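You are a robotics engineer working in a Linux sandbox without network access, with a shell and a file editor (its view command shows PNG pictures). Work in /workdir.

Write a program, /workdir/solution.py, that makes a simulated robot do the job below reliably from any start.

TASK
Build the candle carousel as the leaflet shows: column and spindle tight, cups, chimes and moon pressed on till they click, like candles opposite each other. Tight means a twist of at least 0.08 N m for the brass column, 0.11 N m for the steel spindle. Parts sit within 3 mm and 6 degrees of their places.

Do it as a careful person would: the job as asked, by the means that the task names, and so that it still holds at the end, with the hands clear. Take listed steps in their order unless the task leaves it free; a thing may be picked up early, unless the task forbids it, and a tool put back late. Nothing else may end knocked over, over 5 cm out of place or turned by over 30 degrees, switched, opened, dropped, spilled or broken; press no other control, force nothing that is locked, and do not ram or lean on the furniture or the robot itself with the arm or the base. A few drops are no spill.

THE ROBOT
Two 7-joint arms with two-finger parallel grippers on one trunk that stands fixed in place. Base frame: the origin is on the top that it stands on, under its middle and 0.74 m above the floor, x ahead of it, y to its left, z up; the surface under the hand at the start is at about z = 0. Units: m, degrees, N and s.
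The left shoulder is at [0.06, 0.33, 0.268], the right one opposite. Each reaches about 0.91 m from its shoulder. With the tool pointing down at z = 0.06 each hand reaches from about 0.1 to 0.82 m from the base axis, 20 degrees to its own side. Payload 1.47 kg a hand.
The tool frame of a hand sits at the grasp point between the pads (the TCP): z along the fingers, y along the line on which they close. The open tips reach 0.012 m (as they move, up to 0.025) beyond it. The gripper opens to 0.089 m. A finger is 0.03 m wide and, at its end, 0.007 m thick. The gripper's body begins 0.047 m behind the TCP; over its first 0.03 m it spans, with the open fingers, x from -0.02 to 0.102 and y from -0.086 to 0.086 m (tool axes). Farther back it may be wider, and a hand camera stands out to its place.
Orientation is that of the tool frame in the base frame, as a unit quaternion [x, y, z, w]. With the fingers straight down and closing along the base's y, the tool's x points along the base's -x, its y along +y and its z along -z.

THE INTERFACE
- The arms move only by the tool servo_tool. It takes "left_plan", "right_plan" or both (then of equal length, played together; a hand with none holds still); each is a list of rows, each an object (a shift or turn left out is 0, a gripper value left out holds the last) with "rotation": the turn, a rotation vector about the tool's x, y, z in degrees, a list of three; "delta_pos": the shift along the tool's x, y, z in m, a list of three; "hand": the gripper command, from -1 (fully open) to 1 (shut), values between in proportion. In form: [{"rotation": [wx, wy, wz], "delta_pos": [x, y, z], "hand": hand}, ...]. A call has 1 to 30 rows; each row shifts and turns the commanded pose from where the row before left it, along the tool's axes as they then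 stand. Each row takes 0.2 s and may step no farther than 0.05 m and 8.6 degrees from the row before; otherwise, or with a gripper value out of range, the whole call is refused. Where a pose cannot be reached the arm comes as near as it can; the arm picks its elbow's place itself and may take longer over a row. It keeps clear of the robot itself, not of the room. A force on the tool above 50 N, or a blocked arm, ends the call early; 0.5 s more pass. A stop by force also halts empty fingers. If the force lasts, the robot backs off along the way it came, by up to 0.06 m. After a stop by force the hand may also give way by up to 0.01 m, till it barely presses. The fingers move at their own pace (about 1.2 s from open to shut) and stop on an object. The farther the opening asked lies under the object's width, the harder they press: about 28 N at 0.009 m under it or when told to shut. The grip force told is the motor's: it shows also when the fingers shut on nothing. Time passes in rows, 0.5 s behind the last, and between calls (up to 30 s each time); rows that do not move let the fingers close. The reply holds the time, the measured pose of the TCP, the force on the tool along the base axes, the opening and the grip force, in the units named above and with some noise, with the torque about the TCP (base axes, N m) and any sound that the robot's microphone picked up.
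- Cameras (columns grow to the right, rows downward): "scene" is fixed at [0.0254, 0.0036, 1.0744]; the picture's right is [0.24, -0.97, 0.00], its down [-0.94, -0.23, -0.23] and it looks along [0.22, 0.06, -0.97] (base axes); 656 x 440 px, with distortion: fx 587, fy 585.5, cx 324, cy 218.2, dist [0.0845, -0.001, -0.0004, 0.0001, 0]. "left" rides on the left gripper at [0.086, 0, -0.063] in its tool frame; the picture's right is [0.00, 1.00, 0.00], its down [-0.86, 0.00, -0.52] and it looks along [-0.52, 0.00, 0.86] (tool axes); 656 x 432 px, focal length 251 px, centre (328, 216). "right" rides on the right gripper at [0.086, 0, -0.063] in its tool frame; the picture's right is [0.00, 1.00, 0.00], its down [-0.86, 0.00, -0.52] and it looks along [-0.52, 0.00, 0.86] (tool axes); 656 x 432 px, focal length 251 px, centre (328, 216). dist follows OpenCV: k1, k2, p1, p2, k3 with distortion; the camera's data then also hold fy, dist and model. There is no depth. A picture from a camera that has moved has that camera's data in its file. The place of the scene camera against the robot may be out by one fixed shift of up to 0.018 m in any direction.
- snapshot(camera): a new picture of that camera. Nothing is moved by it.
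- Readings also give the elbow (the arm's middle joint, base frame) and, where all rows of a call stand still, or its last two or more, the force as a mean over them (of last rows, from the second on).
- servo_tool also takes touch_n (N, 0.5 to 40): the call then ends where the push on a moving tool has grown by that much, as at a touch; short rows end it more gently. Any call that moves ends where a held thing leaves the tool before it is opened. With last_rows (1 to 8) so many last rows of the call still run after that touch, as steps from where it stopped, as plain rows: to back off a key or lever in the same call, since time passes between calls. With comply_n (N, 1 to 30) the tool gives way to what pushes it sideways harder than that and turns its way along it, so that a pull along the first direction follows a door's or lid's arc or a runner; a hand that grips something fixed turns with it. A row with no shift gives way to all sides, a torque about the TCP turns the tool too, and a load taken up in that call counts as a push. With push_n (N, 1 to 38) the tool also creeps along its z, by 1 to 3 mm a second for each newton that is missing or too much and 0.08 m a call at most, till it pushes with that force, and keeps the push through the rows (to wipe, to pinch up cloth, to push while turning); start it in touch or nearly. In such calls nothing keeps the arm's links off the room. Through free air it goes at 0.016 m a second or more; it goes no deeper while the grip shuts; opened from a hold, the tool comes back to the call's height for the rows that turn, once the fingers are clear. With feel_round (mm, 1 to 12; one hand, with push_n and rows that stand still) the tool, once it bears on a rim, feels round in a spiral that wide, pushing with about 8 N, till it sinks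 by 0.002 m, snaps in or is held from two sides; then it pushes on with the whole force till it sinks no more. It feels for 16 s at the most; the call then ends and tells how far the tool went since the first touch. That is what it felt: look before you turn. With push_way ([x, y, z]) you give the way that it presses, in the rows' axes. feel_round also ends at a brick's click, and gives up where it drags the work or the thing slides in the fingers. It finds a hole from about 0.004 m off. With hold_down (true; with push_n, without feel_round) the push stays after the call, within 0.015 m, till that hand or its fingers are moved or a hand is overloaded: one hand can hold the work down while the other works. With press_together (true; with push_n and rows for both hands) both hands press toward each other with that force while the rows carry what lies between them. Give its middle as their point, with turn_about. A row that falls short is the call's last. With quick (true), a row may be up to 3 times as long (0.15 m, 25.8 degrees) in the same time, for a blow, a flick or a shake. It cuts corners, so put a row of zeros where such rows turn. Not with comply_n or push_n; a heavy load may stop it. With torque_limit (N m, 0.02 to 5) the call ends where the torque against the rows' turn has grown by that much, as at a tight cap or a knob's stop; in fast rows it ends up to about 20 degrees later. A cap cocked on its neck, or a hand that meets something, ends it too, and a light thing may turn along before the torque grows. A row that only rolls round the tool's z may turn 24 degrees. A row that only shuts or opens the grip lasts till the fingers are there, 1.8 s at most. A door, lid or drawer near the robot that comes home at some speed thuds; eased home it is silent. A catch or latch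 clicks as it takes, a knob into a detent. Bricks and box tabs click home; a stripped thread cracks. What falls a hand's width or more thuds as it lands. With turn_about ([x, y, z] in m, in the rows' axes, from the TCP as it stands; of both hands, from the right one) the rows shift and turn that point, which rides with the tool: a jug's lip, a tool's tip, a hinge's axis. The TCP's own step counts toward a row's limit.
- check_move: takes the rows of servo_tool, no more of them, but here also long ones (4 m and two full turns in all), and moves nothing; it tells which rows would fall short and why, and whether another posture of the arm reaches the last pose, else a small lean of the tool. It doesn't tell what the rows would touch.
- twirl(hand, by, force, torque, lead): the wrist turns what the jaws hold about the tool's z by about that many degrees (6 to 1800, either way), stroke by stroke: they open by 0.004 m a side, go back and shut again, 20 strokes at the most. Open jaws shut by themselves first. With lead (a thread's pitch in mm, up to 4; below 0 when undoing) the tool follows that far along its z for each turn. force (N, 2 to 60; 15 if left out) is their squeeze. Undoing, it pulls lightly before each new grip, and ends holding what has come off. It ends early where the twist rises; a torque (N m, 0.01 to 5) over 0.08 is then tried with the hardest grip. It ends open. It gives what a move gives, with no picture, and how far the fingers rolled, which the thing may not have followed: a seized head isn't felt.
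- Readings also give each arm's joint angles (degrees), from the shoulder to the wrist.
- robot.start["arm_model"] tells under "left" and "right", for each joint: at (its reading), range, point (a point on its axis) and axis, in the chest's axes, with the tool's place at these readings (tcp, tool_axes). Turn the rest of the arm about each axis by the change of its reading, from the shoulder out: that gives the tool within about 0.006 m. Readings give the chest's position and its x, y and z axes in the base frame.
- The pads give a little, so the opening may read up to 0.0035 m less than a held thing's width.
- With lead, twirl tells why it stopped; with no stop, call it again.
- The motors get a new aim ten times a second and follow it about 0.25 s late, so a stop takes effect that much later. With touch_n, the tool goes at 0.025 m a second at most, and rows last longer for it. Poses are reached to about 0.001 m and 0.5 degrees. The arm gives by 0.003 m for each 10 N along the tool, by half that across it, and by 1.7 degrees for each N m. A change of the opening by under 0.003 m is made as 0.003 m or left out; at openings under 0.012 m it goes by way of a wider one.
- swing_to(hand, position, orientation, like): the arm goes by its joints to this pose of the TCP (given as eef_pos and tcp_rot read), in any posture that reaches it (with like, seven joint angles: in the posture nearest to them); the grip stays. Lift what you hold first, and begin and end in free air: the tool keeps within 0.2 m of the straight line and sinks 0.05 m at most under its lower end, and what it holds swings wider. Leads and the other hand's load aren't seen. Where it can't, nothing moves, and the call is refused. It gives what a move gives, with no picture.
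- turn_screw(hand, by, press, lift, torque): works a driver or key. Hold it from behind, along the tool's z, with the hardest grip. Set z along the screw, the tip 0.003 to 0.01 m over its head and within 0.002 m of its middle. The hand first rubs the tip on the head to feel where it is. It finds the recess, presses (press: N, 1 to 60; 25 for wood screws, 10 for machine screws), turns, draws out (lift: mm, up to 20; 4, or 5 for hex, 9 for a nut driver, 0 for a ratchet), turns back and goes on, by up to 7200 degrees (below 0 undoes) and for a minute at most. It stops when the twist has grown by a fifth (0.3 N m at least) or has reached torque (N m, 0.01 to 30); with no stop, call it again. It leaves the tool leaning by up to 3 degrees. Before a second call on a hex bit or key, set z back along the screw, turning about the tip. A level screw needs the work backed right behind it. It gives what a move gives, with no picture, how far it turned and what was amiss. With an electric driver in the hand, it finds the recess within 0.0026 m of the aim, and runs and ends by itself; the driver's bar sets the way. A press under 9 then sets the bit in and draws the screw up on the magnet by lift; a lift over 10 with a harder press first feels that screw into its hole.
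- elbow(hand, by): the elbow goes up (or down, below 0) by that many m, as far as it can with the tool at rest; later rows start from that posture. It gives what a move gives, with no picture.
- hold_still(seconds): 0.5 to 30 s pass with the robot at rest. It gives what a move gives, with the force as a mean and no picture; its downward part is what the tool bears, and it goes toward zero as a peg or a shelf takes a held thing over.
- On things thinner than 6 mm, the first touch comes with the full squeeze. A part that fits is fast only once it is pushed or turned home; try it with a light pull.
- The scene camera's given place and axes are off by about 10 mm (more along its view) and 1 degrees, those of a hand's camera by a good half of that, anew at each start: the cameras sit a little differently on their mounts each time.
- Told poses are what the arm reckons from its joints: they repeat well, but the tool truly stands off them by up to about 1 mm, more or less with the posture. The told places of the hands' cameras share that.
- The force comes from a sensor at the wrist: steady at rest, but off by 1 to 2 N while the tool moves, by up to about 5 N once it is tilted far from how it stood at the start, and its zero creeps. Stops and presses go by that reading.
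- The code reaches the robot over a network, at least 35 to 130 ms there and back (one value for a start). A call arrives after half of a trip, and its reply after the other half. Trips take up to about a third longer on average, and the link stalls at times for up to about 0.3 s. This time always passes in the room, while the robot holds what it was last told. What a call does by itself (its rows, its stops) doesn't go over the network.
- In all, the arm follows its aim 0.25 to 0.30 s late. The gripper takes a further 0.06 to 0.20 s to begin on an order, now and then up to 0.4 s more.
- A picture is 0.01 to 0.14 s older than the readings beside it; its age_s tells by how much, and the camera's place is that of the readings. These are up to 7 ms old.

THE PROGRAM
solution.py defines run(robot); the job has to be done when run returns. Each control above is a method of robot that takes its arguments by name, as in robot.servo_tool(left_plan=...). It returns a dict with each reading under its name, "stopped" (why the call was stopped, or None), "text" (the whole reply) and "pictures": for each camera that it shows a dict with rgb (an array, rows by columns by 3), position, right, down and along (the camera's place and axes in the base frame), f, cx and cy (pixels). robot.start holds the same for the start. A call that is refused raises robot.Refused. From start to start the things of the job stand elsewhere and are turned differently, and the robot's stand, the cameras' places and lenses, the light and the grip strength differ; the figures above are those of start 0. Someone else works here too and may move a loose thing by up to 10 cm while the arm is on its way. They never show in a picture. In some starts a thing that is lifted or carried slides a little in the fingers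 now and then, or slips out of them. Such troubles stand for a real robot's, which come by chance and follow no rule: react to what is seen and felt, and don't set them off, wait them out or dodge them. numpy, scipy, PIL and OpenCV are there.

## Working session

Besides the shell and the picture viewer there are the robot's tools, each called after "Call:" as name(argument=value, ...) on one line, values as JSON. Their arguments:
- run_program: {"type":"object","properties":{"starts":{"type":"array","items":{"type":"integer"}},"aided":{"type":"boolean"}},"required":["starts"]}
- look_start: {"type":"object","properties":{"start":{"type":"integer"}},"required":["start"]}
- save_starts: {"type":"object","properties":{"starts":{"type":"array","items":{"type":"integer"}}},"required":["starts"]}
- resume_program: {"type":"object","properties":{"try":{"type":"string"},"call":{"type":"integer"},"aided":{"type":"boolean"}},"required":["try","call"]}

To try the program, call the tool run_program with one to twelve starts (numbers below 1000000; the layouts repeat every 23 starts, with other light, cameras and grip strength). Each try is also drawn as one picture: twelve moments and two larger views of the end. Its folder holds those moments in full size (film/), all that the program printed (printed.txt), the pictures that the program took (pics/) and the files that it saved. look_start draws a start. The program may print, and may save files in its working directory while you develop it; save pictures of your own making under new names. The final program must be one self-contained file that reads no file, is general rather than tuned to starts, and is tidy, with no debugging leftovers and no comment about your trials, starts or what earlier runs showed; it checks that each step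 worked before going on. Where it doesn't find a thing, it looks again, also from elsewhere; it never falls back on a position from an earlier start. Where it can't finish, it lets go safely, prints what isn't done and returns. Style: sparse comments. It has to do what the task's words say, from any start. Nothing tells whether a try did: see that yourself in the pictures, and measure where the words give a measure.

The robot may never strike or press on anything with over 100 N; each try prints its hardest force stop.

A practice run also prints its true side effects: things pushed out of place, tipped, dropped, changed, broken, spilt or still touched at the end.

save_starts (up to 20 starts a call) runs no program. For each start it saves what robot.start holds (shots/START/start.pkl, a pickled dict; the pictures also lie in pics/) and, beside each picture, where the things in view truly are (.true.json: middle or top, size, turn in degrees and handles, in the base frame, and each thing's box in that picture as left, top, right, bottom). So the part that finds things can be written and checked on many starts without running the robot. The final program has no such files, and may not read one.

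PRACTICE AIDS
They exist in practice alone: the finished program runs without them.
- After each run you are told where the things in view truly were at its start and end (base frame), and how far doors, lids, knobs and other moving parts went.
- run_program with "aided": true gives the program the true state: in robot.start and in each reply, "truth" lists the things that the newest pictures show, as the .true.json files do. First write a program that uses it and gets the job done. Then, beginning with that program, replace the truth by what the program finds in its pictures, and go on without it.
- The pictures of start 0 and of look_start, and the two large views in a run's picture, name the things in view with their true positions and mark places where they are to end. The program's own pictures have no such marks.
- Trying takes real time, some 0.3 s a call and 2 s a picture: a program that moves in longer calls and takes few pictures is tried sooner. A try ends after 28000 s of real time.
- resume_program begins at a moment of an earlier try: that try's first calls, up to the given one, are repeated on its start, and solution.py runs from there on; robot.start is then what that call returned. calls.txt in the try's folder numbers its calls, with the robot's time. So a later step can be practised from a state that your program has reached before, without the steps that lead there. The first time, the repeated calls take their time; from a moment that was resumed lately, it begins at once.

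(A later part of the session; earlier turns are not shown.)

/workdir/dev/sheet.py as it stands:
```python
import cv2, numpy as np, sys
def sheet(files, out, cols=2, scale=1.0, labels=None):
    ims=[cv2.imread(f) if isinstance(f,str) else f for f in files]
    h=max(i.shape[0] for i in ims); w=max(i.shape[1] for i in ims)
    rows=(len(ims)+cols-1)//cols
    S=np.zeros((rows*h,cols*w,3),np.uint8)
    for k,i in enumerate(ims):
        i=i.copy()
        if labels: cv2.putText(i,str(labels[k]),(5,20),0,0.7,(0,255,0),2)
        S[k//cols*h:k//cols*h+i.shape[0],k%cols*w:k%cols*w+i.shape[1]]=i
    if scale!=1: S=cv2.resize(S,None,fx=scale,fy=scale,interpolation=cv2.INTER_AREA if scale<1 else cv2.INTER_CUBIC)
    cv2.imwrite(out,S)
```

```bash
cd /workdir && cat dev/src/f_space.py dev/src/g_hand.py dev/ex/h.py dev/ex/e1.py
```

```text
# ---------------------------------------------------------------- keeping clear

GRIPPER_MARGIN = np.array([0.6, 0.6, 1, 1, 2, 2, 2, 2, 2, 2, 5, 5, 6, 6]) * MM
TOOL_BALLS = np.array([(0, 0, -0.11, 0.056), (0, 0.055, -0.06, 0.035), (0, -0.055, -0.06, 0.035), (0, 0, -0.01, 0.05),
                       (0.092, 0, -0.088, 0.026)])
FAR = 0.05


class Space:
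    """What one hand has to keep clear of. Its methods give the room to spare, up to FAR."""

    def __init__(self, hand, skip=()):
        cell, other = hand.cell, hand.other
        self.arm = hand.arm
        bodies = [b for b in (*cell.parts, *cell.fixtures, other.gripper()) if b not in skip and b is not hand.held]
        self.points = np.vstack([apply(b.T, b.shape.skin) for b in bodies])
        self.tree = cKDTree(self.points[np.unique(np.floor(self.points / 0.008), axis=0, return_index=True)[1]])
        self.balls = other.arm.balls(other.q)[0]
        fixtures = [b for b in cell.fixtures if b not in skip]
        self.planes = np.vstack([b.shape.planes @ inv(b.T) for b in fixtures])
        starts = np.cumsum([0] + [len(b.shape.planes) for b in fixtures])
        self.first = np.concatenate([b.shape.first + start for b, start in zip(fixtures, starts)])

    def over_fixtures(self, points):
        return np.maximum.reduceat(points @ self.planes[:, :3].T + self.planes[:, 3], self.first, -1).min(-1)

    def around(self, shape, T, margin):
        back = inv(T)
        local = apply(back, self.points)
        local = local[((local > shape.corners.min(0) - FAR / 2) & (local < shape.corners.max(0) + FAR / 2)).all(1)]
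        corner_margin = np.repeat(np.broadcast_to(margin, len(shape.pieces)), [len(p) for p in shape.pieces])
        return min((shape.depth(local) - margin).min(initial=FAR / 2),
                   (shape.depth(apply(back, self.balls)).min(1) - BALL_RADIUS).min() - 0.012,
                   (self.over_fixtures(apply(T, shape.corners)) - corner_margin).min())

    def tool(self, T, opening, load=None):
        """load is a body in the tool's frame."""
        spare = self.around(gripper_shape(round(opening / MM)), T, GRIPPER_MARGIN)
        return spare if load is None or spare < 0 else min(spare, self.around(load.shape, T @ load.T, 0.5 * MM))

    def sweep(self, poses, opening, load=None, enough=0.0):
        spare = self.tool(poses[0], opening, load)
        for A, B in zip(poses, poses[1:]):
            for T in steps(A, B, 0.008, 5):
                if spare < enough:
                    return spare
                spare = min(spare, self.tool(T, opening, load))
        return spare

    def links(self, q):
        balls = self.arm.balls(q)
        moving, radius = balls[:, BALL_LINK > 1], BALL_RADIUS[BALL_LINK > 1]
        gaps = [np.minimum(self.tree.query(moving, distance_upper_bound=0.12)[0], self.over_fixtures(moving)) - radius - 0.01,
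                (norm(moving[:, :, None] - self.balls) - BALL_RADIUS).min(2) - radius - 0.015]
        T = self.arm.pose(q)
        tool = TOOL_BALLS[:, :3] @ T[:, :3, :3].transpose(0, 2, 1) + T[:, None, :3, 3]
        for far_end, radii, last_link in ((tool, TOOL_BALLS[:, 3], 4), (balls[:, 26:], BALL_RADIUS[26:], 2)):
            near_end = BALL_LINK <= last_link
            gaps.append((norm(far_end[:, :, None] - balls[:, None, near_end]) - BALL_RADIUS[near_end]).min(2) - radii)
        return np.hstack(gaps).min(1).clip(max=FAR)

    def swing(self, a, b, opening, load, enough):
        """Whether the joints can go straight from a to b; near either end it may be as tight as that end is."""
        coarse = self.arm.pose(np.linspace(a, b, 9))
        length = norm(np.diff(coarse[:, :3, 3], axis=0)).sum() + 0.002 * np.abs(b - a).max()
        path = np.linspace(a, b, int(length / 0.014) + 2)
        links, poses = self.links(path), self.arm.pose(path)
        gone = np.linspace(0, length, len(path))
        if (links < np.minimum(0.004, min(links[0], links[-1]) - 0.002)).any():
            return False
        ends = [self.tool(poses[i], opening, load) for i in (0, -1)]
        needed = np.minimum(enough, np.minimum(ends[0] + 0.1 * gone, ends[1] + 0.1 * gone[::-1]) - 0.002)
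        order = sorted(range(1, len(path) - 1), key=lambda i: -(i & -i))
        return all(self.tool(poses[i], opening, load) >= needed[i] for i in order)

    def routes(self, start, goal, opening, load):
        """Lists of postures that lead to the goal, the plainest first."""
        known = {}

        def free(a, b):
            key = a.tobytes() + b.tobytes()
            if key not in known:
                known[key] = self.swing(a, b, opening, load, 0.014)
            return known[key]

        def aside(q, by):
            T = self.arm.pose(q)[0]
            path = self.arm.follow(q[None], [T, moved(T, by)])[0]
            return [] if np.isnan(path).any() else [path[-1]]

        def exits(q):
            T = self.arm.pose(q)[0]
            ways = [0.07 * EZ, 0.16 * EZ, 0.28 * EZ, -0.1 * T[:3, 2], (0, 0.15 * np.sign(self.arm.shoulder[1]), 0.1)]
            return [p for by in ways for p in aside(q, np.array(by)) if free(q, p)]

        def lengths(route):
            return np.abs(np.diff([start, *route], axis=0)).max(1).sum() + 40 * len(route)

        if free(start, goal):
            yield [goal]
        outs, ins = exits(start), exits(goal)
        plain = [[p, goal] for p in outs + ins] + [[a, b, goal] for a in outs for b in ins]
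        middle = (start + goal) / 2
        scatter = np.random.default_rng(0).normal(size=(40, 7)) * (25, 12, 20, 20, 35, 30, 45)
        detours = [np.clip(middle + d - (0, 0, 0, 15, 0, 0, 0), self.arm.low + 6, self.arm.high - 6) for d in scatter]
        detours = [p for p in detours if self.links(p[None])[0] > 0.01 and self.tool(self.arm.pose(p)[0], opening, load) > 0.02]
        wide = [[*outs[-2:-1], p, *ins[-2:-1], goal] for p in detours] + [[*outs[:1], p, *ins[:1], goal] for p in detours]
        for route in sorted(plain, key=lengths) + sorted(wide, key=lengths):
            if all(free(a, b) for a, b in zip([start, *route], route)):
                yield route

    def postures(self, poses, near):
        """Postures at the first pose from which the arm can follow the others, each with its cost, the best first."""
        paths = self.arm.follow(self.arm.postures(poses[0], near), poses) if len(poses) > 1 else \
            self.arm.postures(poses[0], near)[:, None]
        paths = paths[~np.isnan(paths).any((1, 2))]
        if not len(paths):
            return []
        spare = self.links(paths.reshape(-1, 7)).reshape(len(paths), -1).min(1)
        cost = self.arm.awkwardness(paths.reshape(-1, 7)).reshape(len(paths), -1).max(1)
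        cost += np.abs(paths[:, 0] - near).max(1) / 200 + np.maximum(0, 0.03 - spare) / 0.02
        return [(cost[i], paths[i, 0]) for i in np.argsort(cost) if spare[i] > 0.004]


# ---------------------------------------------------------------- the hands

CAMERA_TURN = Rotation.from_euler("zy", [90, -31.15], degrees=True).as_matrix()
CAMERA_PLACE = {"left": (0.0862, 0, -0.0639), "right": (0.0862, 0, -0.0617)}
WIDE = 0.0887


class Trouble(Exception):
    """A step that didn't work."""


class Hand:
    def __init__(self, cell, name, model):
        self.cell, self.name = cell, name
        self.arm = Arm(model, shift(*cell.robot.start["chest position"]))
        self.camera = frame(CAMERA_TURN, CAMERA_PLACE[name])
        self.mount = Pose(np.eye(4), spread(6, 0.7))
        self.held = self.grip = self.aim = None

    @property
    def other(self):
        return self.cell.hands[OTHER[self.name]]

    def read(self, reply):
        def reading(what):
            return np.array(reply[f"{self.name}_{what}"])

        self.q, self.opening = reading("joint angles"), float(reading("opening"))
        self.T = frame(Rotation.from_quat(reading("tcp_rot")).as_matrix(), reading("eef_pos"))
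        self.moment = reading("moment")
        self.force = np.array(reply.get(f"{self.name}_mean force", reading("contact_force")))
        if self.aim is None or apart(self.aim, self.T)[0] > 0.005:
            self.aim = self.T
        if self.held:
            self.held.T = self.T @ self.grip

    def gripper(self):
        return Body(gripper_shape(round(self.opening / MM)), self.T)

    def load(self):
        return self.held and Body(self.held.shape, self.grip)

    def rows(self, rows, **options):
        return self.cell.call("servo_tool", **{f"{self.name}_plan": rows}, **options)

    def row_to(self, T):
        """One row, as finely as the arm takes it."""
        step = untwist(inv(self.aim) @ T)
        by, about = step[:3].round(4), np.degrees(step[3:]).round(1)
        self.aim = self.aim @ twist(np.r_[by, np.radians(about)])
        return {"delta_pos": by.tolist(), "rotation": about.tolist()}

    def line(self, target, step=0.04, degrees=8, rest=0, **options):
        """Moves straight to the target; tells whether the move was stopped on the way."""
        poses = steps(self.aim, target, step, degrees)
        poses += [None] * rest
        for i in range(0, len(poses), 30):
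            reply = self.rows([{} if T is None else self.row_to(T) for T in poses[i:i + 30]], **options)
            if reply["stopped"] or "push_n" in options:
                self.aim = self.T
            if reply["stopped"] and not options:
                raise Trouble(f"the {self.name} hand was stopped: {reply['stopped']}")
            if reply["stopped"]:
                return True
        return False

    def move(self, by, **options):
        return self.line(moved(self.aim, by), **options)

    def jaws(self, opening):
        self.rows([{"hand": float(np.clip(1 - 2 * opening / WIDE, -1, 1))}])

    def swing(self, q):
        self.aim = self.arm.pose(q)[0]
        try:
            reply = self.cell.call("swing_to", hand=self.name, position=self.aim[:3, 3].tolist(), like=q.tolist(),
                                   orientation=Rotation.from_matrix(self.aim[:3, :3]).as_quat().tolist())
        except self.cell.robot.Refused:
            self.aim = self.T
            return False
        if reply["stopped"]:
            self.aim = self.T
            raise Trouble(f"the {self.name} hand was stopped: {reply['stopped']}")
        return True

    def glide(self, goal):
        """Joint-wise straight to the goal, in as many swings as keep the tool near its chords."""
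        path = self.arm.pose(np.linspace(self.q, goal, 13))[:, :3, 3]
        bulge = norm(np.cross(path - path[0], unit(path[-1] - path[0] + 1e-6))).max()
        sag = min(path[0, 2], path[-1, 2]) - path[:, 2].min()
        if bulge < 0.16 and sag < 0.035 and self.swing(goal):
            return True
        middle = (self.q + goal) / 2
        return np.abs(goal - self.q).max() > 12 and self.glide(middle) and self.glide(goal)

    def travel(self, postures, space=None):
        """Goes to the first of the postures to which there is a free way; tells whether there was one."""
        space = space or Space(self)
        for _, goal in postures[:3]:
            for route in itertools.islice(space.routes(self.q, goal, self.opening, self.load()), 2):
                start = self.q
                if all(self.glide(q) for q in route):
                    return True
                if np.abs(self.q - start).max() > 2:
                    break
        return False

    def snap(self):
        view = View(self.cell.robot.snapshot(camera=self.name)["pictures"][self.name], self.mount)
        view.tool = view.told @ inv(self.camera)
        place = shift(0, self.opening / 2, tip_of(self.opening))
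        view.fingers = [Body(shape_of("finger"), view.tool @ turn(EZ, a) @ place) for a in (0, 180)]
        if self.held:
            self.held.T = view.tool @ self.grip
        return view
import pickle,time,os,traceback
np.set_printoptions(precision=2,suppress=True,linewidth=200)
MOUNT={'right':twist(np.r_[-4.09,-2.4,-8.64,0.42,8.84,-1.61]*MM),'left':twist(np.r_[6.25,-0.44,4.59,6.4,7.9,2.3]*MM)}
S0=pickle.load(open('/workdir/shots/0/start.pkl','rb'))
def pr(T): return '%s yaw %.1f tilt %.1f'%(T[:3,3]*1000,yaw_of(T),tilt_of(T))
class Rec:
    def __init__(s,robot): s.r=robot; s.Refused=robot.Refused; s.start={**S0,**robot.start}; s.log=[]; s.pics=[]; s.n=0; s.last=robot.start; s.tag=''
    def __getattr__(s,name):
        def f(**k):
            s.n+=1
            try: r=getattr(s.r,name)(**k)
            except s.r.Refused as e: print('REFUSED',name,str(e)[:60],np.round(k.get('like',0)),np.round(s.last.get(k.get('hand','')+'_joint angles',0))); raise
            if name=='snapshot':
                p=dict(r['pictures'][k['camera']]); p['reply']={a:v for a,v in s.last.items() if a not in('pictures','text','arm_model')}; p['cam']=k['camera']; p['truth']=r.get('truth'); s.pics.append((s.tag,p)); s.truth=r.get('truth')
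            else:
                s.last=r; s.log.append((s.n,name,k,{a:b for a,b in r.items() if a!='pictures'}))
                for l in r['text'].split('\n'):
                    if 'sound' in l or 'heard' in l or 'click' in l or 'thud' in l: print('   #%d'%s.n,l)
            return r
        return f
def box(xs,ys,zs,sp=12): return Body(Solid([block(xs,ys,zs)],sp),np.eye(4))
ROUND=spread((3,3,2),(2,2,0.01)); ANY=spread((3,3,2),(2,2,6)); FIX=spread((1,1,0.5),(0.2,0.2,0.5)); FIXR=spread((1,1,0.5),(0.2,0.2,0.01))
BASE=upright((0.2594,0.0705,0.0),-33.8)
class X:
    def __init__(s,robot):
        s.robot=Rec(robot); s.hands={h:Hand(s,h,S0['arm_model'][h]) for h in HANDS}; s.L,s.R=s.hands['left'],s.hands['right']
        for h in HANDS: s.hands[h].mount=Pose(MOUNT[h])
        s.boards=[box((170,470),(225,465),(0,18)),box((150,440),(-320,-92),(0,18))]
        s.fixtures=[box((-300,900),(-900,900),(-50,0),400),*s.boards,box((-120,85),(-60,60),(0,135)),box((-110,25),(-30,30),(0,900),40),box((-900,900),(540,600),(0,1500),400),
                    Body(Solid([np.vstack([block((485,),(-235,215),(0,)),block((640,),(-235,215),(270,)),block((760,),(-235,215),(0,))])],30),np.eye(4))]
        s.parts=[]; s.p={}
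        if 'left_eef_pos' not in robot.start: s.call('hold_still',seconds=0.5)
        else:
            for h in s.hands.values(): h.read(robot.start)
    def add(s,name,T,sig):
        b=Body(shape_of(name.rstrip('0123456789')),T,sig); s.parts.append(b); s.p[name]=b; return b
    def call(s,name,**k):
        r=getattr(s.robot,name)(**k)
        for h in s.hands.values(): h.read(r)
        return r
    def say(s,h,tag=''):
        r=s.robot.last; extra=[l for l in r['text'].split('\n') if l and not l.startswith(('left_','right_','time','chest')) and 'joints allow' not in l]
        e=' | '.join(extra).replace('the force on the tool changed by as much as was asked','TOUCH').replace("the commanded pose now lies on the row's line, as far along as the tool got",'').replace('the commanded pose is now the measured one','=')
        print('#%d t%.0f'%(s.robot.n,r['time']),tag,h.name[0],h.T[:3,3]*1000,'d',(h.T[:3,3]-h.aim[:3,3])*1000,'F',h.force,'M',h.moment*1000,'o %.1f'%(h.opening*1000),e[:300])
    def true(s,name):
        for t in s.robot.truth or []:
            if name in t['name']: print('   true',t['name'],t['centre'],t['yaw'],t['tilt'],t['foot_top_z'])
    def snap(s,h,tag=''):
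        s.robot.tag=tag; v=h.snap(); v.error.sigma=spread(0.3,0.08); return v
    def go(s,h,*poses,skip=()):
        sp=Space(h,skip); g=sp.tool(poses[0],h.opening,h.load()); ps=sp.postures(poses,h.q)
        if g<0 or not ps or not h.travel(ps,sp): raise Trouble('no way %s gap %.3f postures %d'%(pr(poses[0]),g,len(ps)))
    def eye(s,h,target,dist,R,down=20):
        C=R@h.camera; ray=C[:3,:3]@unit([0,-np.tan(np.radians(down)),1]); return moved(R,np.array(target)-dist*ray-C[:3,3])
    def save(s):
        pickle.dump(s.robot.pics,open('pics.pkl','wb')); pickle.dump(s.robot.log,open('log.pkl','wb'))
        pickle.dump(({n:(b.T,b.sigma) for n,b in s.p.items()},{n:([k for k,b in s.p.items() if b is h.held],h.grip) for n,h in s.hands.items()}),open('state.pkl','wb'))
    def restore(s,n):
        import glob; P,H=pickle.load(open(glob.glob('/workdir/runs/%03d_*/state.pkl'%n)[0],'rb'))
        for k,(T,sig) in P.items(): s.add(k,T,sig)
        for n,(k,g) in H.items():
            if k: s.hands[n].held=s.p[k[0]]; s.hands[n].grip=g
    def fit(s,vs,bs,**k):
        for b in bs: b.first=b.T.copy()
        fit([(v,b) for v in vs for b in bs],[*s.boards,*s.parts],**k)
    def locate(s,h,b,yaws,dist=0.15,lean=0,down=12):
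        vs=[]
        for yaw in yaws: s.go(h,s.eye(h,apply(b.T,b.shape.middle),dist,pointing(yaw,lean),down=down)); vs.append(s.snap(h,'find'))
        s.fit(vs,[b]); print('found',pr(b.T),['%.2f'%agreement(v,b,s.boards)[0] for v in vs]); return vs
    def take(s,h,b,G,opening,back=0.05,lift=0.08,shut=0):
        h.jaws(opening*MM); s.go(h,G@shift(0,0,-back),G,moved(G,(0,0,lift))); h.line(G,step=0.012,rest=2); s.say(h,'at'); v=s.snap(h,'pre')
        h.jaws(shut*MM); s.say(h,'shut'); v=s.snap(h,'shut'); g=inv(v.tool)@b.T; h.held,h.grip=b,g
        h.move((0,0,0.02),step=0.005); h.move((0,0,lift-0.02),rest=2); v=s.snap(h,'held'); sig=b.sigma; b.sigma=sig/4; s.fit([v],[b],reaches=(4,3,2,1.5)); b.sigma=sig; h.grip=inv(v.tool)@b.T
        print('grip',g[:3,3]*1000,'->',untwist(inv(g)@h.grip)*np.r_[[1000]*3,[57.3]*3],'%.2f'%agreement(v,b)[0])
    def portrait(s,h,looks=((0,0),(50,0),(-40,45),(20,-70)),at=(0.3,0,0.36)):
        """held part shown to the other hand: (yaw about its axis, tilt of its underside toward the camera)"""
        o=h.other; b=h.held; side=1 if h.name=='left' else -1; at=np.array(at)
        try:
            s.go(h,moved(pointing(-90*side,0),at+(0,0.12*side,0)))
            o.jaws(WIDE); s.go(o,s.eye(o,at,0.19,pointing(90*side,62),down=0))
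        except Trouble as e: print(e); return
        for yaw,tilt in looks:
            Rt=turn(EZ,-90*side)@turn(EY,-tilt)@turn(EZ,yaw)@DOWN
            T=moved(Rt,at-apply(Rt@h.grip,b.shape.middle))
            try: s.go(h,T)
            except Trouble as e: print(e); continue
            s.snap(o,'portrait'); s.robot.pics[-1][1]['part']=b.T.copy(); s.snap(h,'own'); s.robot.pics[-1][1]['part']=b.T.copy()
        s.go(o,moved(pointing(60*side,20),(0.3,-0.24*side,0.3)))
    def hover(s,h,goal,host,up):
        b=h.held; T=moved(goal,(0,0,up))@inv(h.grip); s.go(h,moved(T,(0,0,0.02)),T,goal@inv(h.grip))
        h.line(T,step=0.01,rest=2); v=s.snap(h,'over'); v.error.sigma=None; H0=host[0].T.copy(); sig=b.sigma; b.sigma=sig/6
        s.fit([v],[b,*host],reaches=(4,3,2,1.5,1.5)); b.sigma=sig; h.grip=inv(v.tool)@b.T
        goal=host[0].T@inv(H0)@goal; print('host',pr(host[0].T),'part-goal',(b.T[:3,3]-goal[:3,3])*1000,'%.1f'%apart(goal,b.T)[1],['%.2f'%agreement(v,o,s.parts)[0] for o in (b,*host)])
        return moved(goal@inv(h.grip),h.T[:3,3]-v.tool[:3,3])
    def press(s,h,T,up,over=0.003,touch=5,step=0.0015):
        h.line(moved(T,(0,0,up)),step=0.005,rest=2); h.line(moved(T,(0,0,-over)),step=step,touch_n=touch); s.say(h,'touch'); print('   left to go',(h.T[:3,3]-T[:3,3])*1000)
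    def roll(s,h,deg,lead=0,step=24,rest=0,tag='roll',**k):
        q0=h.q[6]; r=h.line(h.aim@turn(EZ,deg/2)@shift(0,0,lead*MM*deg/720),degrees=step,**k) if abs(deg)>170 else False
        if abs(deg)>170: deg/=2
        r=r or h.line(h.aim@turn(EZ,deg)@shift(0,0,lead*MM*deg/360),degrees=step,rest=rest,**k)
        if tag: s.say(h,tag+' q7 %.0f>%.0f'%(q0,h.q[6]))
        return r
    def release(s,h,opening,up=0.06):
        h.jaws(opening*MM); s.say(h,'open'); b=h.held; h.held=None; h.move((0,0,up),step=0.015); return b
def run(robot):
    x=X(robot); t=time.time()
    try: main(x,x.L,x.R)
    except Exception as e: print('ERR',repr(e),[(f.name,f.lineno) for f in traceback.extract_tb(e.__traceback__)][1:7])
    finally: x.save(); print('calls',x.robot.n,'wall %.0f cpu %.0f'%(time.time()-t,time.process_time()))
def watch(x,h,at,yaws,dist=0.2,leans=(62,50,40)):
    h.jaws(WIDE)
    for d in (dist,dist+0.04,dist+0.08):
      for lean in leans:
        for yaw in yaws:
            T=x.eye(h,at,d,pointing(yaw,lean),down=15); sp=Space(h)
            if sp.tool(T,h.opening)>0.012 and h.travel(sp.postures([T],h.q),sp): print('watch',d,lean,yaw); return
    raise Trouble('no watch')
def shove(x,h,T,most=38,step=0.0012,snap=None,n=16):
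    """down along -z, holding the measured place sideways"""
    f0=h.force.copy()
    for i in range(n):
        e=T[:3,3]-h.T[:3,3]; f=h.force-f0; e=0.7*e+f*0.05*MM; e[2]=-step
        h.move(e,rest=2); x.robot.log[-1][3]['aim']=h.aim; print('   z %.1f'%((h.T[2,3]-T[2,3])*1000),'xy',(h.T[:2,3]-T[:2,3])*1000,'F',h.force-f0,'M',h.moment*1000,'o %.1f'%(h.opening*1000))
        if snap is not None and i%2: x.snap(snap,'push')
        if x.robot.last.get('heard') or h.force[2]-f0[2]>most: break
def brief(x):
    import builtins; old=builtins.print
def pull(x,h):
    h.line(h.T,rest=2); x.say(h,'relax'); f=h.force[2]; z=h.T[2,3]; h.move((0,0,0.002),step=0.001,rest=2); print('   pull dz %.1f dF %.1f'%((h.T[2,3]-z)*1000,h.force[2]-f)); h.move((0,0,-0.002))
def main(x,L,R):
    x.restore(15); globals().update(x.p); R.held=chime0; R.grip=shift(0,0,0.042)@turn(EX,180); chime1.T=upright((0.290,-0.179,0.018))
    R.line(R.aim,rest=2); shove(x,R,R.T); pull(x,R)
    x.release(R,24); x.snap(R,'done'); chime0.T=bar.T@shift(-0.041,0,0.0067)
    c=chime1; x.locate(R,c,(0,60),dist=0.15)
    x.take(R,c,moved(pointing(130),np.r_[c.T[:2,3],0.018+0.016+0.0245]),30,lift=0.1)
    goal=upright(apply(bar.T,(0.041,0,0.0067)),yaw_of(c.T)+15)
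    T=x.hover(R,goal,[bar,column,base,spindle],0.02); x.press(R,T,0.013); R.line(R.aim,rest=2); shove(x,R,T); pull(x,R)
    x.release(R,24); x.snap(R,'done'); chime1.T=bar.T@shift(0.041,0,0.0067)
```

View /workdir/start0/pics/000_scene.png

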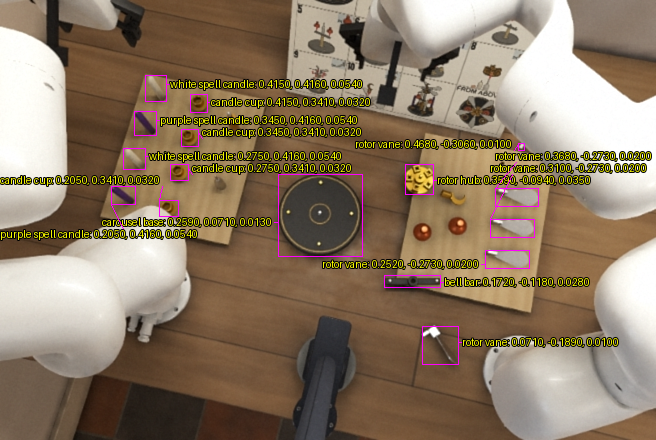

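```bash
cd /workdir && ls runs/ && ls runs/017_start0 && cat runs/017_start0/printed.txt && cat dev/show.py dev/lib.py dev/dims.py
```

```text
002_start1
004_start0
005_start0
006_start0
007_start0
008_start0
009_start0
010_start0
011_start0
012_start0
013_start0
014_start0
015_start0
016_start0
017_start0
calls.txt
film
film.png
log.pkl
pics
pics.pkl
printed.txt
solution.py
state.pkl
   z 0.0 xy [0. 0.] F [-0.76 -1.13  2.72] M [-50.  10.   0.] o 12.8
   z 0.0 xy [0.  0.1] F [-1.32 -2.08  4.98] M [-90.  40.   0.] o 12.8
   z -0.3 xy [0.1 0.1] F [-1.58 -2.79  6.52] M [-130.   30.    0.] o 12.8
   z -1.1 xy [ 0.1 -0.6] F [-0.62 -1.63  6.22] M [-60.  10.   0.] o 12.8
   z -1.8 xy [ 0.  -0.3] F [-1.79 -3.27  7.88] M [-130.   60.    0.] o 12.8
   z -2.0 xy [0.  0.2] F [-1.35 -3.36  9.7 ] M [-130.   40.    0.] o 12.8
   z -2.4 xy [0.  0.2] F [-1.78 -3.57 11.46] M [-130.   50.  -10.] o 12.8
   z -2.8 xy [-0.2  0.3] F [-2.27 -3.88 13.18] M [-160.   90.  -10.] o 12.8
   z -2.8 xy [-0.1  0.2] F [-2.67 -2.89 13.52] M [-120.  110.    0.] o 12.8
   z -3.1 xy [-0.1  0.2] F [-3.24 -3.59 15.45] M [-150.  140.  -10.] o 12.8
   z -3.6 xy [-0.3  0.5] F [-3.57 -3.89 16.73] M [-160.  130.  -10.] o 12.8
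   z -4.0 xy [-0.2  0.5] F [-4.34 -3.05 18.14] M [-140.  150.    0.] o 12.8
   #14 heard: snap
   z -7.0 xy [-0.4  0.2] F [-2.23 -1.03 14.02] M [-30.  70.   0.] o 12.8
#15 t420 relax r [236.2  37.  138.3] d [-0.01 -0.17 -0.29] F [-4.32 -3.68 18.58] M [-80. 150.  10.] o 12.8 
   pull dz 0.0 dF -3.9
#18 t424 open r [236.2  37.  138.2] d [-0.01 -0.17 -0.39] F [-0.06  0.11  0.43] M [-20.   0.   0.] o 23.5 
found [ 290.31 -179.29   17.19] yaw 0.0 tilt 1.8 ['0.81', '0.87']
#27 t443 at r [ 290.1 -179.6   58.6] d [-0.21 -0.31  0.1 ] F [0.39 0.16 0.03] M [-20.  30.   0.] o 29.6 
#29 t444 shut r [ 290.1 -179.6   58.6] d [-0.21 -0.31  0.1 ] F [0.3  0.16 0.28] M [-30.  40.   0.] o 12.8 
grip [-0.61 -0.49 41.2 ] -> [-0.23 -0.33 -0.33  0.45 -0.47  0.  ] 0.89
host [259.85  70.95  89.11] yaw 55.8 tilt 0.1 part-goal [-0.56  0.07 20.35] 0.6 ['0.79', '0.66', '0.73', '0.86', '0.66']
#39 t457 touch r [283.7 104.5 147.1] d [0. 0. 0.] F [ 0.  -0.1  0.3] M [-20.  20. -10.] o 12.8 stopped in row 6 (right hand): TOUCH; 
   left to go [-0.07 -0.05  9.05]
   z 8.9 xy [-0.07  0.05] F [-0.29 -0.6   2.17] M [-60.  20. -10.] o 12.8
   z 8.9 xy [-0.07  0.05] F [-0.62 -1.24  4.52] M [-80.  50.  10.] o 12.8
   z 8.9 xy [0.03 0.15] F [-1.06 -2.18  6.44] M [-100.   80.    0.] o 12.8
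   z 8.8 xy [0.03 0.15] F [-1.46 -2.99  8.26] M [-160.  110.    0.] o 12.8
   z 6.2 xy [-0.07 -0.25] F [-1.4  -0.89  4.83] M [-80.  60.   0.] o 12.8
   z 5.3 xy [-0.27 -0.05] F [-1.52 -2.77  7.15] M [-150.  100.    0.] o 12.8
   z 5.0 xy [-0.17 -0.15] F [-2.11 -2.38  8.54] M [-140.  110.    0.] o 12.8
   z 5.0 xy [-0.17 -0.15] F [-2.55 -3.06 10.64] M [-190.  160.    0.] o 12.8
   z 4.9 xy [-0.17 -0.05] F [-2.97 -3.9  12.85] M [-250.  180.    0.] o 12.8
   z 4.8 xy [-0.07 -0.05] F [-3.35 -4.62 14.72] M [-300.  230.   10.] o 12.8
   z 4.7 xy [ 0.03 -0.05] F [-3.7  -5.34 16.54] M [-380.  270.    0.] o 12.8
   z 4.6 xy [0.13 0.05] F [-4.03 -5.99 18.27] M [-430.  300.   10.] o 12.8
   z 4.6 xy [0.03 0.05] F [-2.85 -5.96 19.69] M [-480.  330.   40.] o 12.8
   z 4.6 xy [0.13 0.05] F [-3.11 -4.57 20.78] M [-540.  370.    0.] o 12.8
   z 4.6 xy [0.13 0.05] F [-3.58 -5.43 22.63] M [-540.  390.   10.] o 12.8
   z 4.6 xy [0.13 0.05] F [-2.67 -5.96 25.37] M [-640.  430.   30.] o 12.8
#57 t479 relax r [283.9 104.6 142.7] d [-0.04 -0.02  0.  ] F [-2.77 -3.81 19.25] M [-500.  380.    0.] o 12.8 
   pull dz 0.0 dF -3.0
#60 t483 open r [284.2 105.2 143.9] d [0.26 0.58 1.2 ] F [1.06 1.43 1.58] M [-170.  120.  -10.] o 23.2 
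calls 62 wall 114 cpu 1
import sys
exec(open('/workdir/dev/lib.py').read())
run=glob.glob('/workdir/runs/%03d_*'%int(sys.argv[1]))[0]
P=pickle.load(open(run+'/pics.pkl','rb'))
idx=[int(a) for a in sys.argv[2].split(',')] if len(sys.argv)>2 and sys.argv[2]!='all' else range(len(P))
cols=int(sys.argv[3]) if len(sys.argv)>3 else 3
crop=[float(a) if '.' in a else int(a) for a in sys.argv[4].split(',')] if len(sys.argv)>4 else None
ims=[cv2.rotate(P[i][1]['rgb'][:,:,::-1].copy(),cv2.ROTATE_180) for i in idx]
if crop: ims=[cv2.resize(i[crop[1]:crop[3],crop[0]:crop[2]],None,fx=crop[4],fy=crop[4],interpolation=cv2.INTER_CUBIC) for i in ims]
sheet(ims,'/workdir/dev/v/a.png',cols=cols,labels=['%d %s %s'%(i,P[i][1]['cam'][0],P[i][0]) for i in idx]); print(len(P))
import glob,pickle,sys,time,json
for _f in sorted(glob.glob('/workdir/dev/src/*.py')): exec(compile(open(_f).read(),_f,'exec'))
sys.path.insert(0,'/workdir/dev')
from sheet import sheet
np.set_printoptions(precision=2,suppress=True,linewidth=200)
def draw(view,bodies,centre=None,half=60,scale=4,others=(),gamma=1.0,rot=True):
    c=view.project(apply(bodies[0].T,bodies[0].shape.middle)) if centre is None else np.array(centre,float)
    half=np.broadcast_to(half,2)
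    o=np.round(c-half); M=np.array([[scale,0,-o[0]*scale],[0,scale,-o[1]*scale]],float)
    im=cv2.warpAffine(view.rgb[:,:,::-1].copy(),M,(int(2*half[0]*scale),int(2*half[1]*scale)),flags=cv2.INTER_CUBIC)
    im=(255*np.clip(im/255,0,1)**gamma).astype(np.uint8)
    for b in bodies:
        idx,outer=view.contour(b,list(others)+list(bodies),500)
        if len(idx)==0: continue
        _,uv,n=view.lines(b,idx)
        for p,k in zip((uv-o)*scale,outer>0.5):
            if scale>2: cv2.circle(im,(int(p[0]*8),int(p[1]*8)),8,(255,0,0) if k else (0,160,0),-1,cv2.LINE_AA,3)
            elif 0<=p[0]<im.shape[1]-1 and 0<=p[1]<im.shape[0]-1: im[int(p[1]+.5),int(p[0]+.5)]=(255,0,0) if k else (0,200,0)
    return cv2.rotate(im,cv2.ROTATE_180) if rot else im
exec(open('/workdir/dev/lib.py').read())
from scipy.spatial import cKDTree
def fitdims(make,par,groups,fixed=(),reaches=(4,3,2,1.5,1.5),prior=1.0,others=(),verbose=True):
    """groups: list of (body, views); bodies share the shape make(**par)"""
    names=[k for k in par if k not in fixed]; par=dict(par); p0=dict(par)
    for reach in reaches:
        S=make(**par); D=[]
        for k in names:
            S2=make(**{**par,k:par[k]+0.01})
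            j=cKDTree(S2.at+0.002*S2.out+0.001*S2.n1*S2.n2).query(S.at+0.002*S.out+0.001*S.n1*S.n2)[1]
            d=(S2.at[j]-S.at); d-=S.tangent*(d*S.tangent).sum(1)[:,None]; d[norm(d)>0.06*MM]=0
            D.append(d/0.01)
        D=np.array(D); M=[]
        for b,vs in groups:
            b.shape=S
            for v in vs:
                idx,outer=v.contour(b,others,700)
                if len(idx)<8: continue
                _,uv,n=v.lines(b,idx); mk=S.crease[idx]==2
                off,st=v.edges(uv,n,reach,S.tones(idx,outer))
                M.append((v,b,idx,uv+off[:,None]*n,n,st*outer*min(1,150/len(idx))))
        free=list(dict.fromkeys(p for v,b,*_ in M for p in (b,v.mount,v.error) if p.sigma is not None)); nd=len(names); N=nd+6*len(free)
        th=np.zeros(nd)
        for it in range(3):
            H=np.diag(np.concatenate([np.full(nd,prior**-2.)]+[p.sigma**-2. for p in free]))
            g=H@np.concatenate([[p0[k]-par[k]-t for k,t in zip(names,th)]]+[untwist(inv(p.T)@p.first) for p in free]); E=[]
            for v,b,idx,found,n,w in M:
                rid=b in v.fingers; T=inv(v.camera(rid))@b.T; loc=apply(T,S.at[idx]+np.einsum('k,kij->ij',th,D[:,idx]))
                miss=((found-v.pixels(loc))*n).sum(1); a=v.f/loc[:,2:]*np.c_[n,-(n*loc[:,:2]).sum(1)/loc[:,2]]
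                J6=np.c_[a,np.cross(loc,a)]; J=np.zeros((len(idx),N)); J[:,:nd]=np.einsum('kij,ij->ik',D[:,idx],a@T[:3,:3])
                for p,l in ((b,adjoint(T)),(v.mount,-np.eye(6)),(v.error,-np.eye(6)*(not rid))):
                    if p.sigma is not None: i=nd+6*free.index(p); J[:,i:i+6]=J6@l
                ww=w/(0.35*reach)**2/(1+(miss/(0.45*reach))**2); H+=(J.T*ww)@J; g+=(J.T*ww)@miss; E.append(miss[w>0.3*w.max()])
            s=np.linalg.solve(H,g); th+=s[:nd]
            for p,x in zip(free,s[nd:].reshape(-1,6)): p.T=p.T@twist(x)
        for k,t in zip(names,th): par[k]+=t
    sd=np.sqrt(np.diag(np.linalg.inv(H))[:nd]); S=make(**par)
    for b,vs in groups: b.shape=S
    if verbose: print(' '.join('%s=%.2f(%.2f)'%(k,par[k],s) for k,s in zip(names,sd)),'| med',np.median(np.abs(np.concatenate(E))).round(2))
    return par
def pr(T): return '%s yaw %.1f tilt %.1f'%(T[:3,3]*1000,yaw_of(T),tilt_of(T))
def tip_z(opening):
    a=np.arccos((opening/2-0.008997)/0.055)-np.arctan2(42.039,35.465)
    return 0.012+0.035465*np.sin(a)+0.042039*(np.cos(a)-1)
def toolT(r,h): return frame(Rotation.from_quat(r[h+'_tcp_rot']).as_matrix(),r[h+'_eef_pos'])
def mk_base(R=78,H=14,ch=1.5,pr_=58,pinr=3,pinh=9,sr=3,sh=11,g1=72,g2=70,g3=19,g4=17.5):
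    pins=[rod(pinr,H-1,H+pinh,x=pr_*np.cos(a),y=pr_*np.sin(a),n=12) for a in np.radians([45,135,225,315])]
    return Shape([lathe((R,1),(R,H-ch),(R-ch,H),n=96),rod(sr,H-1,H+sh,n=12)]+pins,[(circle(r,H,n=64),EZ,t) for r,t in ((g1,1),(g2,-1),(g3,1),(g4,-1))],tone=0,spacing=2)
def mk_finger(w=15.5,t=5.5,tip=0,c=1.5,bw=10,bt=12.5,bz=10,face=0):
    pad=np.vstack([block((-w,w),(face,t),(-42,tip-c)),block((c-w,w-c),(face,t),(tip,))])
    return Shape([pad,block((-bw,bw),(t-1,bt),(-45,-bz))],tone=-1,spacing=1.3)
NOM={'right':frame(Rotation.from_euler('zyx',[90,-31.15,0],degrees=True).as_matrix(),[0.0862,0,-0.0617]),'left':frame(Rotation.from_euler('zyx',[90,-31.15,0],degrees=True).as_matrix(),[0.0862,0,-0.0639])}
def add_fingers(v,h,opening,S):
    T=v.told@inv(NOM[h]); v.fingers=[Body(S,T@turn(EZ,a)@shift(0,opening/2,tip_z(opening))) for a in (0,180)]
import inspect
def defaults(f): return {k:v.default for k,v in inspect.signature(f).parameters.items()}
def mk_finger(w=15.1,t=7,tip=-0.1,c=1.2,bw=7.4,bt=13.7,bz=10.5,face=0.15):
    pad=np.vstack([block((-w,w),(face,t),(-37,tip-c)),block((c-w,w-c),(face,t),(tip,))])
    return Shape([pad,block((-bw,bw),(t-1,bt),(-37,-bz))],tone=-1,spacing=1.3)
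def mk_hub(R=25,d=3,sr=18.5,so=5.5,si=3.3,sh=16,br=8.5,bh=24,pr_=2.5,ph=34,b0=20,nr=7):
    ps=[rod(R,0,d,n=48),rod(nr,d-1,b0+1),rod(br,b0,bh),rod(pr_,bh-1,ph,n=12)]; ms=[]
    for k in range(5):
        T=turn(EZ,72*k); ps.append(apply(T,block((sr-so,sr+so),(-so,so),(d-1,sh)))); ms.append((apply(T,square(si,sh,sr)),EZ,0))
    return Shape(ps,ms)
def mk_chime(R=17,z0=1,r1=16,z1=6,r2=12.5,z2=12,r3=6,z3=17,kr=6,H=30,c=1):
    return Shape([lathe((R,0),(R,z0),(r1,z1),(r2,z2),(r3,z3),n=32),lathe((kr,z3-2),(kr,H-c),(kr-c,H))])
def mk_bar(L=49,w=5.5,h=7,R=8.5,H=12,hr=4,px=43,pr_=2,ph=19,z0=0):
    return Shape([block((-L,L),(-w,w),(z0,h)),rod(R,0,H)]+[rod(pr_,h-1,ph,x=x,n=10) for x in (-px,px)],[(circle(hr,H,n=16),EZ,0),(circle(hr,0,n=16),-EZ,0)])
def mk_moon(r=7,h=17,cx=0,cz=29,R=12,ix=5,iz=31,ir=10,t=1.5,hr=2.8):
    d=np.hypot(ix-cx,iz-cz); mid=np.arctan2(iz-cz,ix-cx); a=np.arccos((R*R+d*d-ir*ir)/(2*R*d)); b=np.arccos((R*R-d*d-ir*ir)/(2*ir*d))
    A=mid+np.linspace(a,2*np.pi-a,13); B=mid+np.linspace(b,2*np.pi-b,13)
    O=np.c_[cx+R*np.cos(A),cz+R*np.sin(A)]; I=np.c_[ix+ir*np.cos(B),iz+ir*np.sin(B)]
    ps=[rod(r,0,h)]+[np.array([(x,y,z) for x,z in (O[k],O[k+1],I[k],I[k+1]) for y in (-t,t)]) for k in range(12)]
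    return Shape(ps,[(circle(hr,0,n=12),-EZ,0)])
def mk_vane(pg=3,pl=14,b0=-3,b1=13,bw=4,bh=14,pitch=28,zc=7,w0=4.5,x1=52,w1=13.5,x2=60,w2=13.5,x3=67,w3=9,x4=71,w4=3,t=0.6):
    out=[(b1-1,w0),(x1,w1),(x2,w2),(x3,w3),(x4,w4)]
    blade=apply(shift(0,0,zc)@turn(EX,pitch),[(x,s*w,z) for x,w in out for s in (-1,1) for z in (-t,t)])
    return Shape([block((-pg,pg),(-pg,pg),(-pl,1)),block((b0,b1),(-bw,bw),(0,bh)),blade])
def load(run,hand='right',mount=None):
    P=[p for n,p in pickle.load(open(run+'/pics.pkl','rb'))]; S=mk_finger(); V=[View(p,mount) for p in P]
    for v,p in zip(V,P): add_fingers(v,p['cam'],p['reply'][p['cam']+'_opening'],S); v.error.sigma=spread(0.3,0.08)
    return V
def mk_hub(R=25,d0=2,d=5,sr=19,so=5.8,si=3.3,sh=18,br=8.5,bh=24,pr_=2.5,ph=34,b0=21,nr=7):
    ps=[rod(R,d0,d,n=48),rod(nr,0,b0+1),rod(br,b0,bh),rod(pr_,bh-1,ph,n=12)]; ms=[]
    for k in range(5):
        T=turn(EZ,72*k); ps.append(apply(T,block((sr-so,sr+so),(-so,so),(d-1,sh)))); ms.append((apply(T,square(si,sh,sr)),EZ,0))
    return Shape(ps,ms)
def mk_column(r=9,H=75,nr=3.8,nh=87,sr=3,sh=99):
    return Shape([rod(r,0,H),rod(nr,H-1,nh,n=16),lathe((sr,nh-1),(sr,sh-1),(sr-1,sh),n=16)])
def mk_spindle(r=8,H=40,ch=50,nr=2.3,sh=72):
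    return Shape([lathe((r,0),(r,H),(nr,ch)),rod(nr,ch-1,sh,n=12)])
def mk_cup(sr=7,d0=11,d1=13.5,R=16,r=9.5,H=28,hr=7):
    return Shape([rod(sr,0,d0+1),rod(R,d0,d1,n=32),rod(r,d1-1,H)],[(circle(hr,H,n=24),EZ,0)])
def mk_candle(r=6.5,H=94,tr=2,th=100):
    return Shape([lathe((r,0),(r,H),(tr,th))],spacing=1.6)
def board(x0,x1,y0,y1): return Body(Shape([block((x0,x1),(y0,y1),(0,18))],spacing=8),np.eye(4))
MOUNT={'right':twist(np.r_[-4.09,-2.4,-8.64,0.42,8.84,-1.61]*MM),'left':twist(np.r_[6.25,-0.44,4.59,6.4,7.9,2.3]*MM)}
MT={h:Pose(MOUNT[h]) for h in HANDS}
def views(n,err=(0.3,0.08)):
    P=[p for _,p in pickle.load(open(glob.glob('/workdir/runs/%03d_*/pics.pkl'%n)[0],'rb'))]; V=[]
    for p in P:
        h=p['cam']; v=View(p,MT[h]); v.p=p; add_fingers(v,h,p['reply'][h+'_opening'],shape_of('finger')); v.tool=v.told@inv(NOM[h]); v.error.sigma=spread(*err) if err else None
        o=OTHER[h]; To=toolT(p['reply'],o); op=p['reply'][o+'_opening']
        v.other=[Body(shape_of('finger'),To@turn(EZ,a)@shift(0,op/2,tip_z(op))) for a in (0,180)]; V.append(v)
    return V
def state(n): return {k:Body(shape_of(k.rstrip('0123456789')),T,s) for k,(T,s) in pickle.load(open(glob.glob('/workdir/runs/%03d_*/state.pkl'%n)[0],'rb'))[0].items()}
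```

```bash
cd /workdir && python3 dev/show.py 17 all 3 170,100,490,432,1.5
```

```text
8
```

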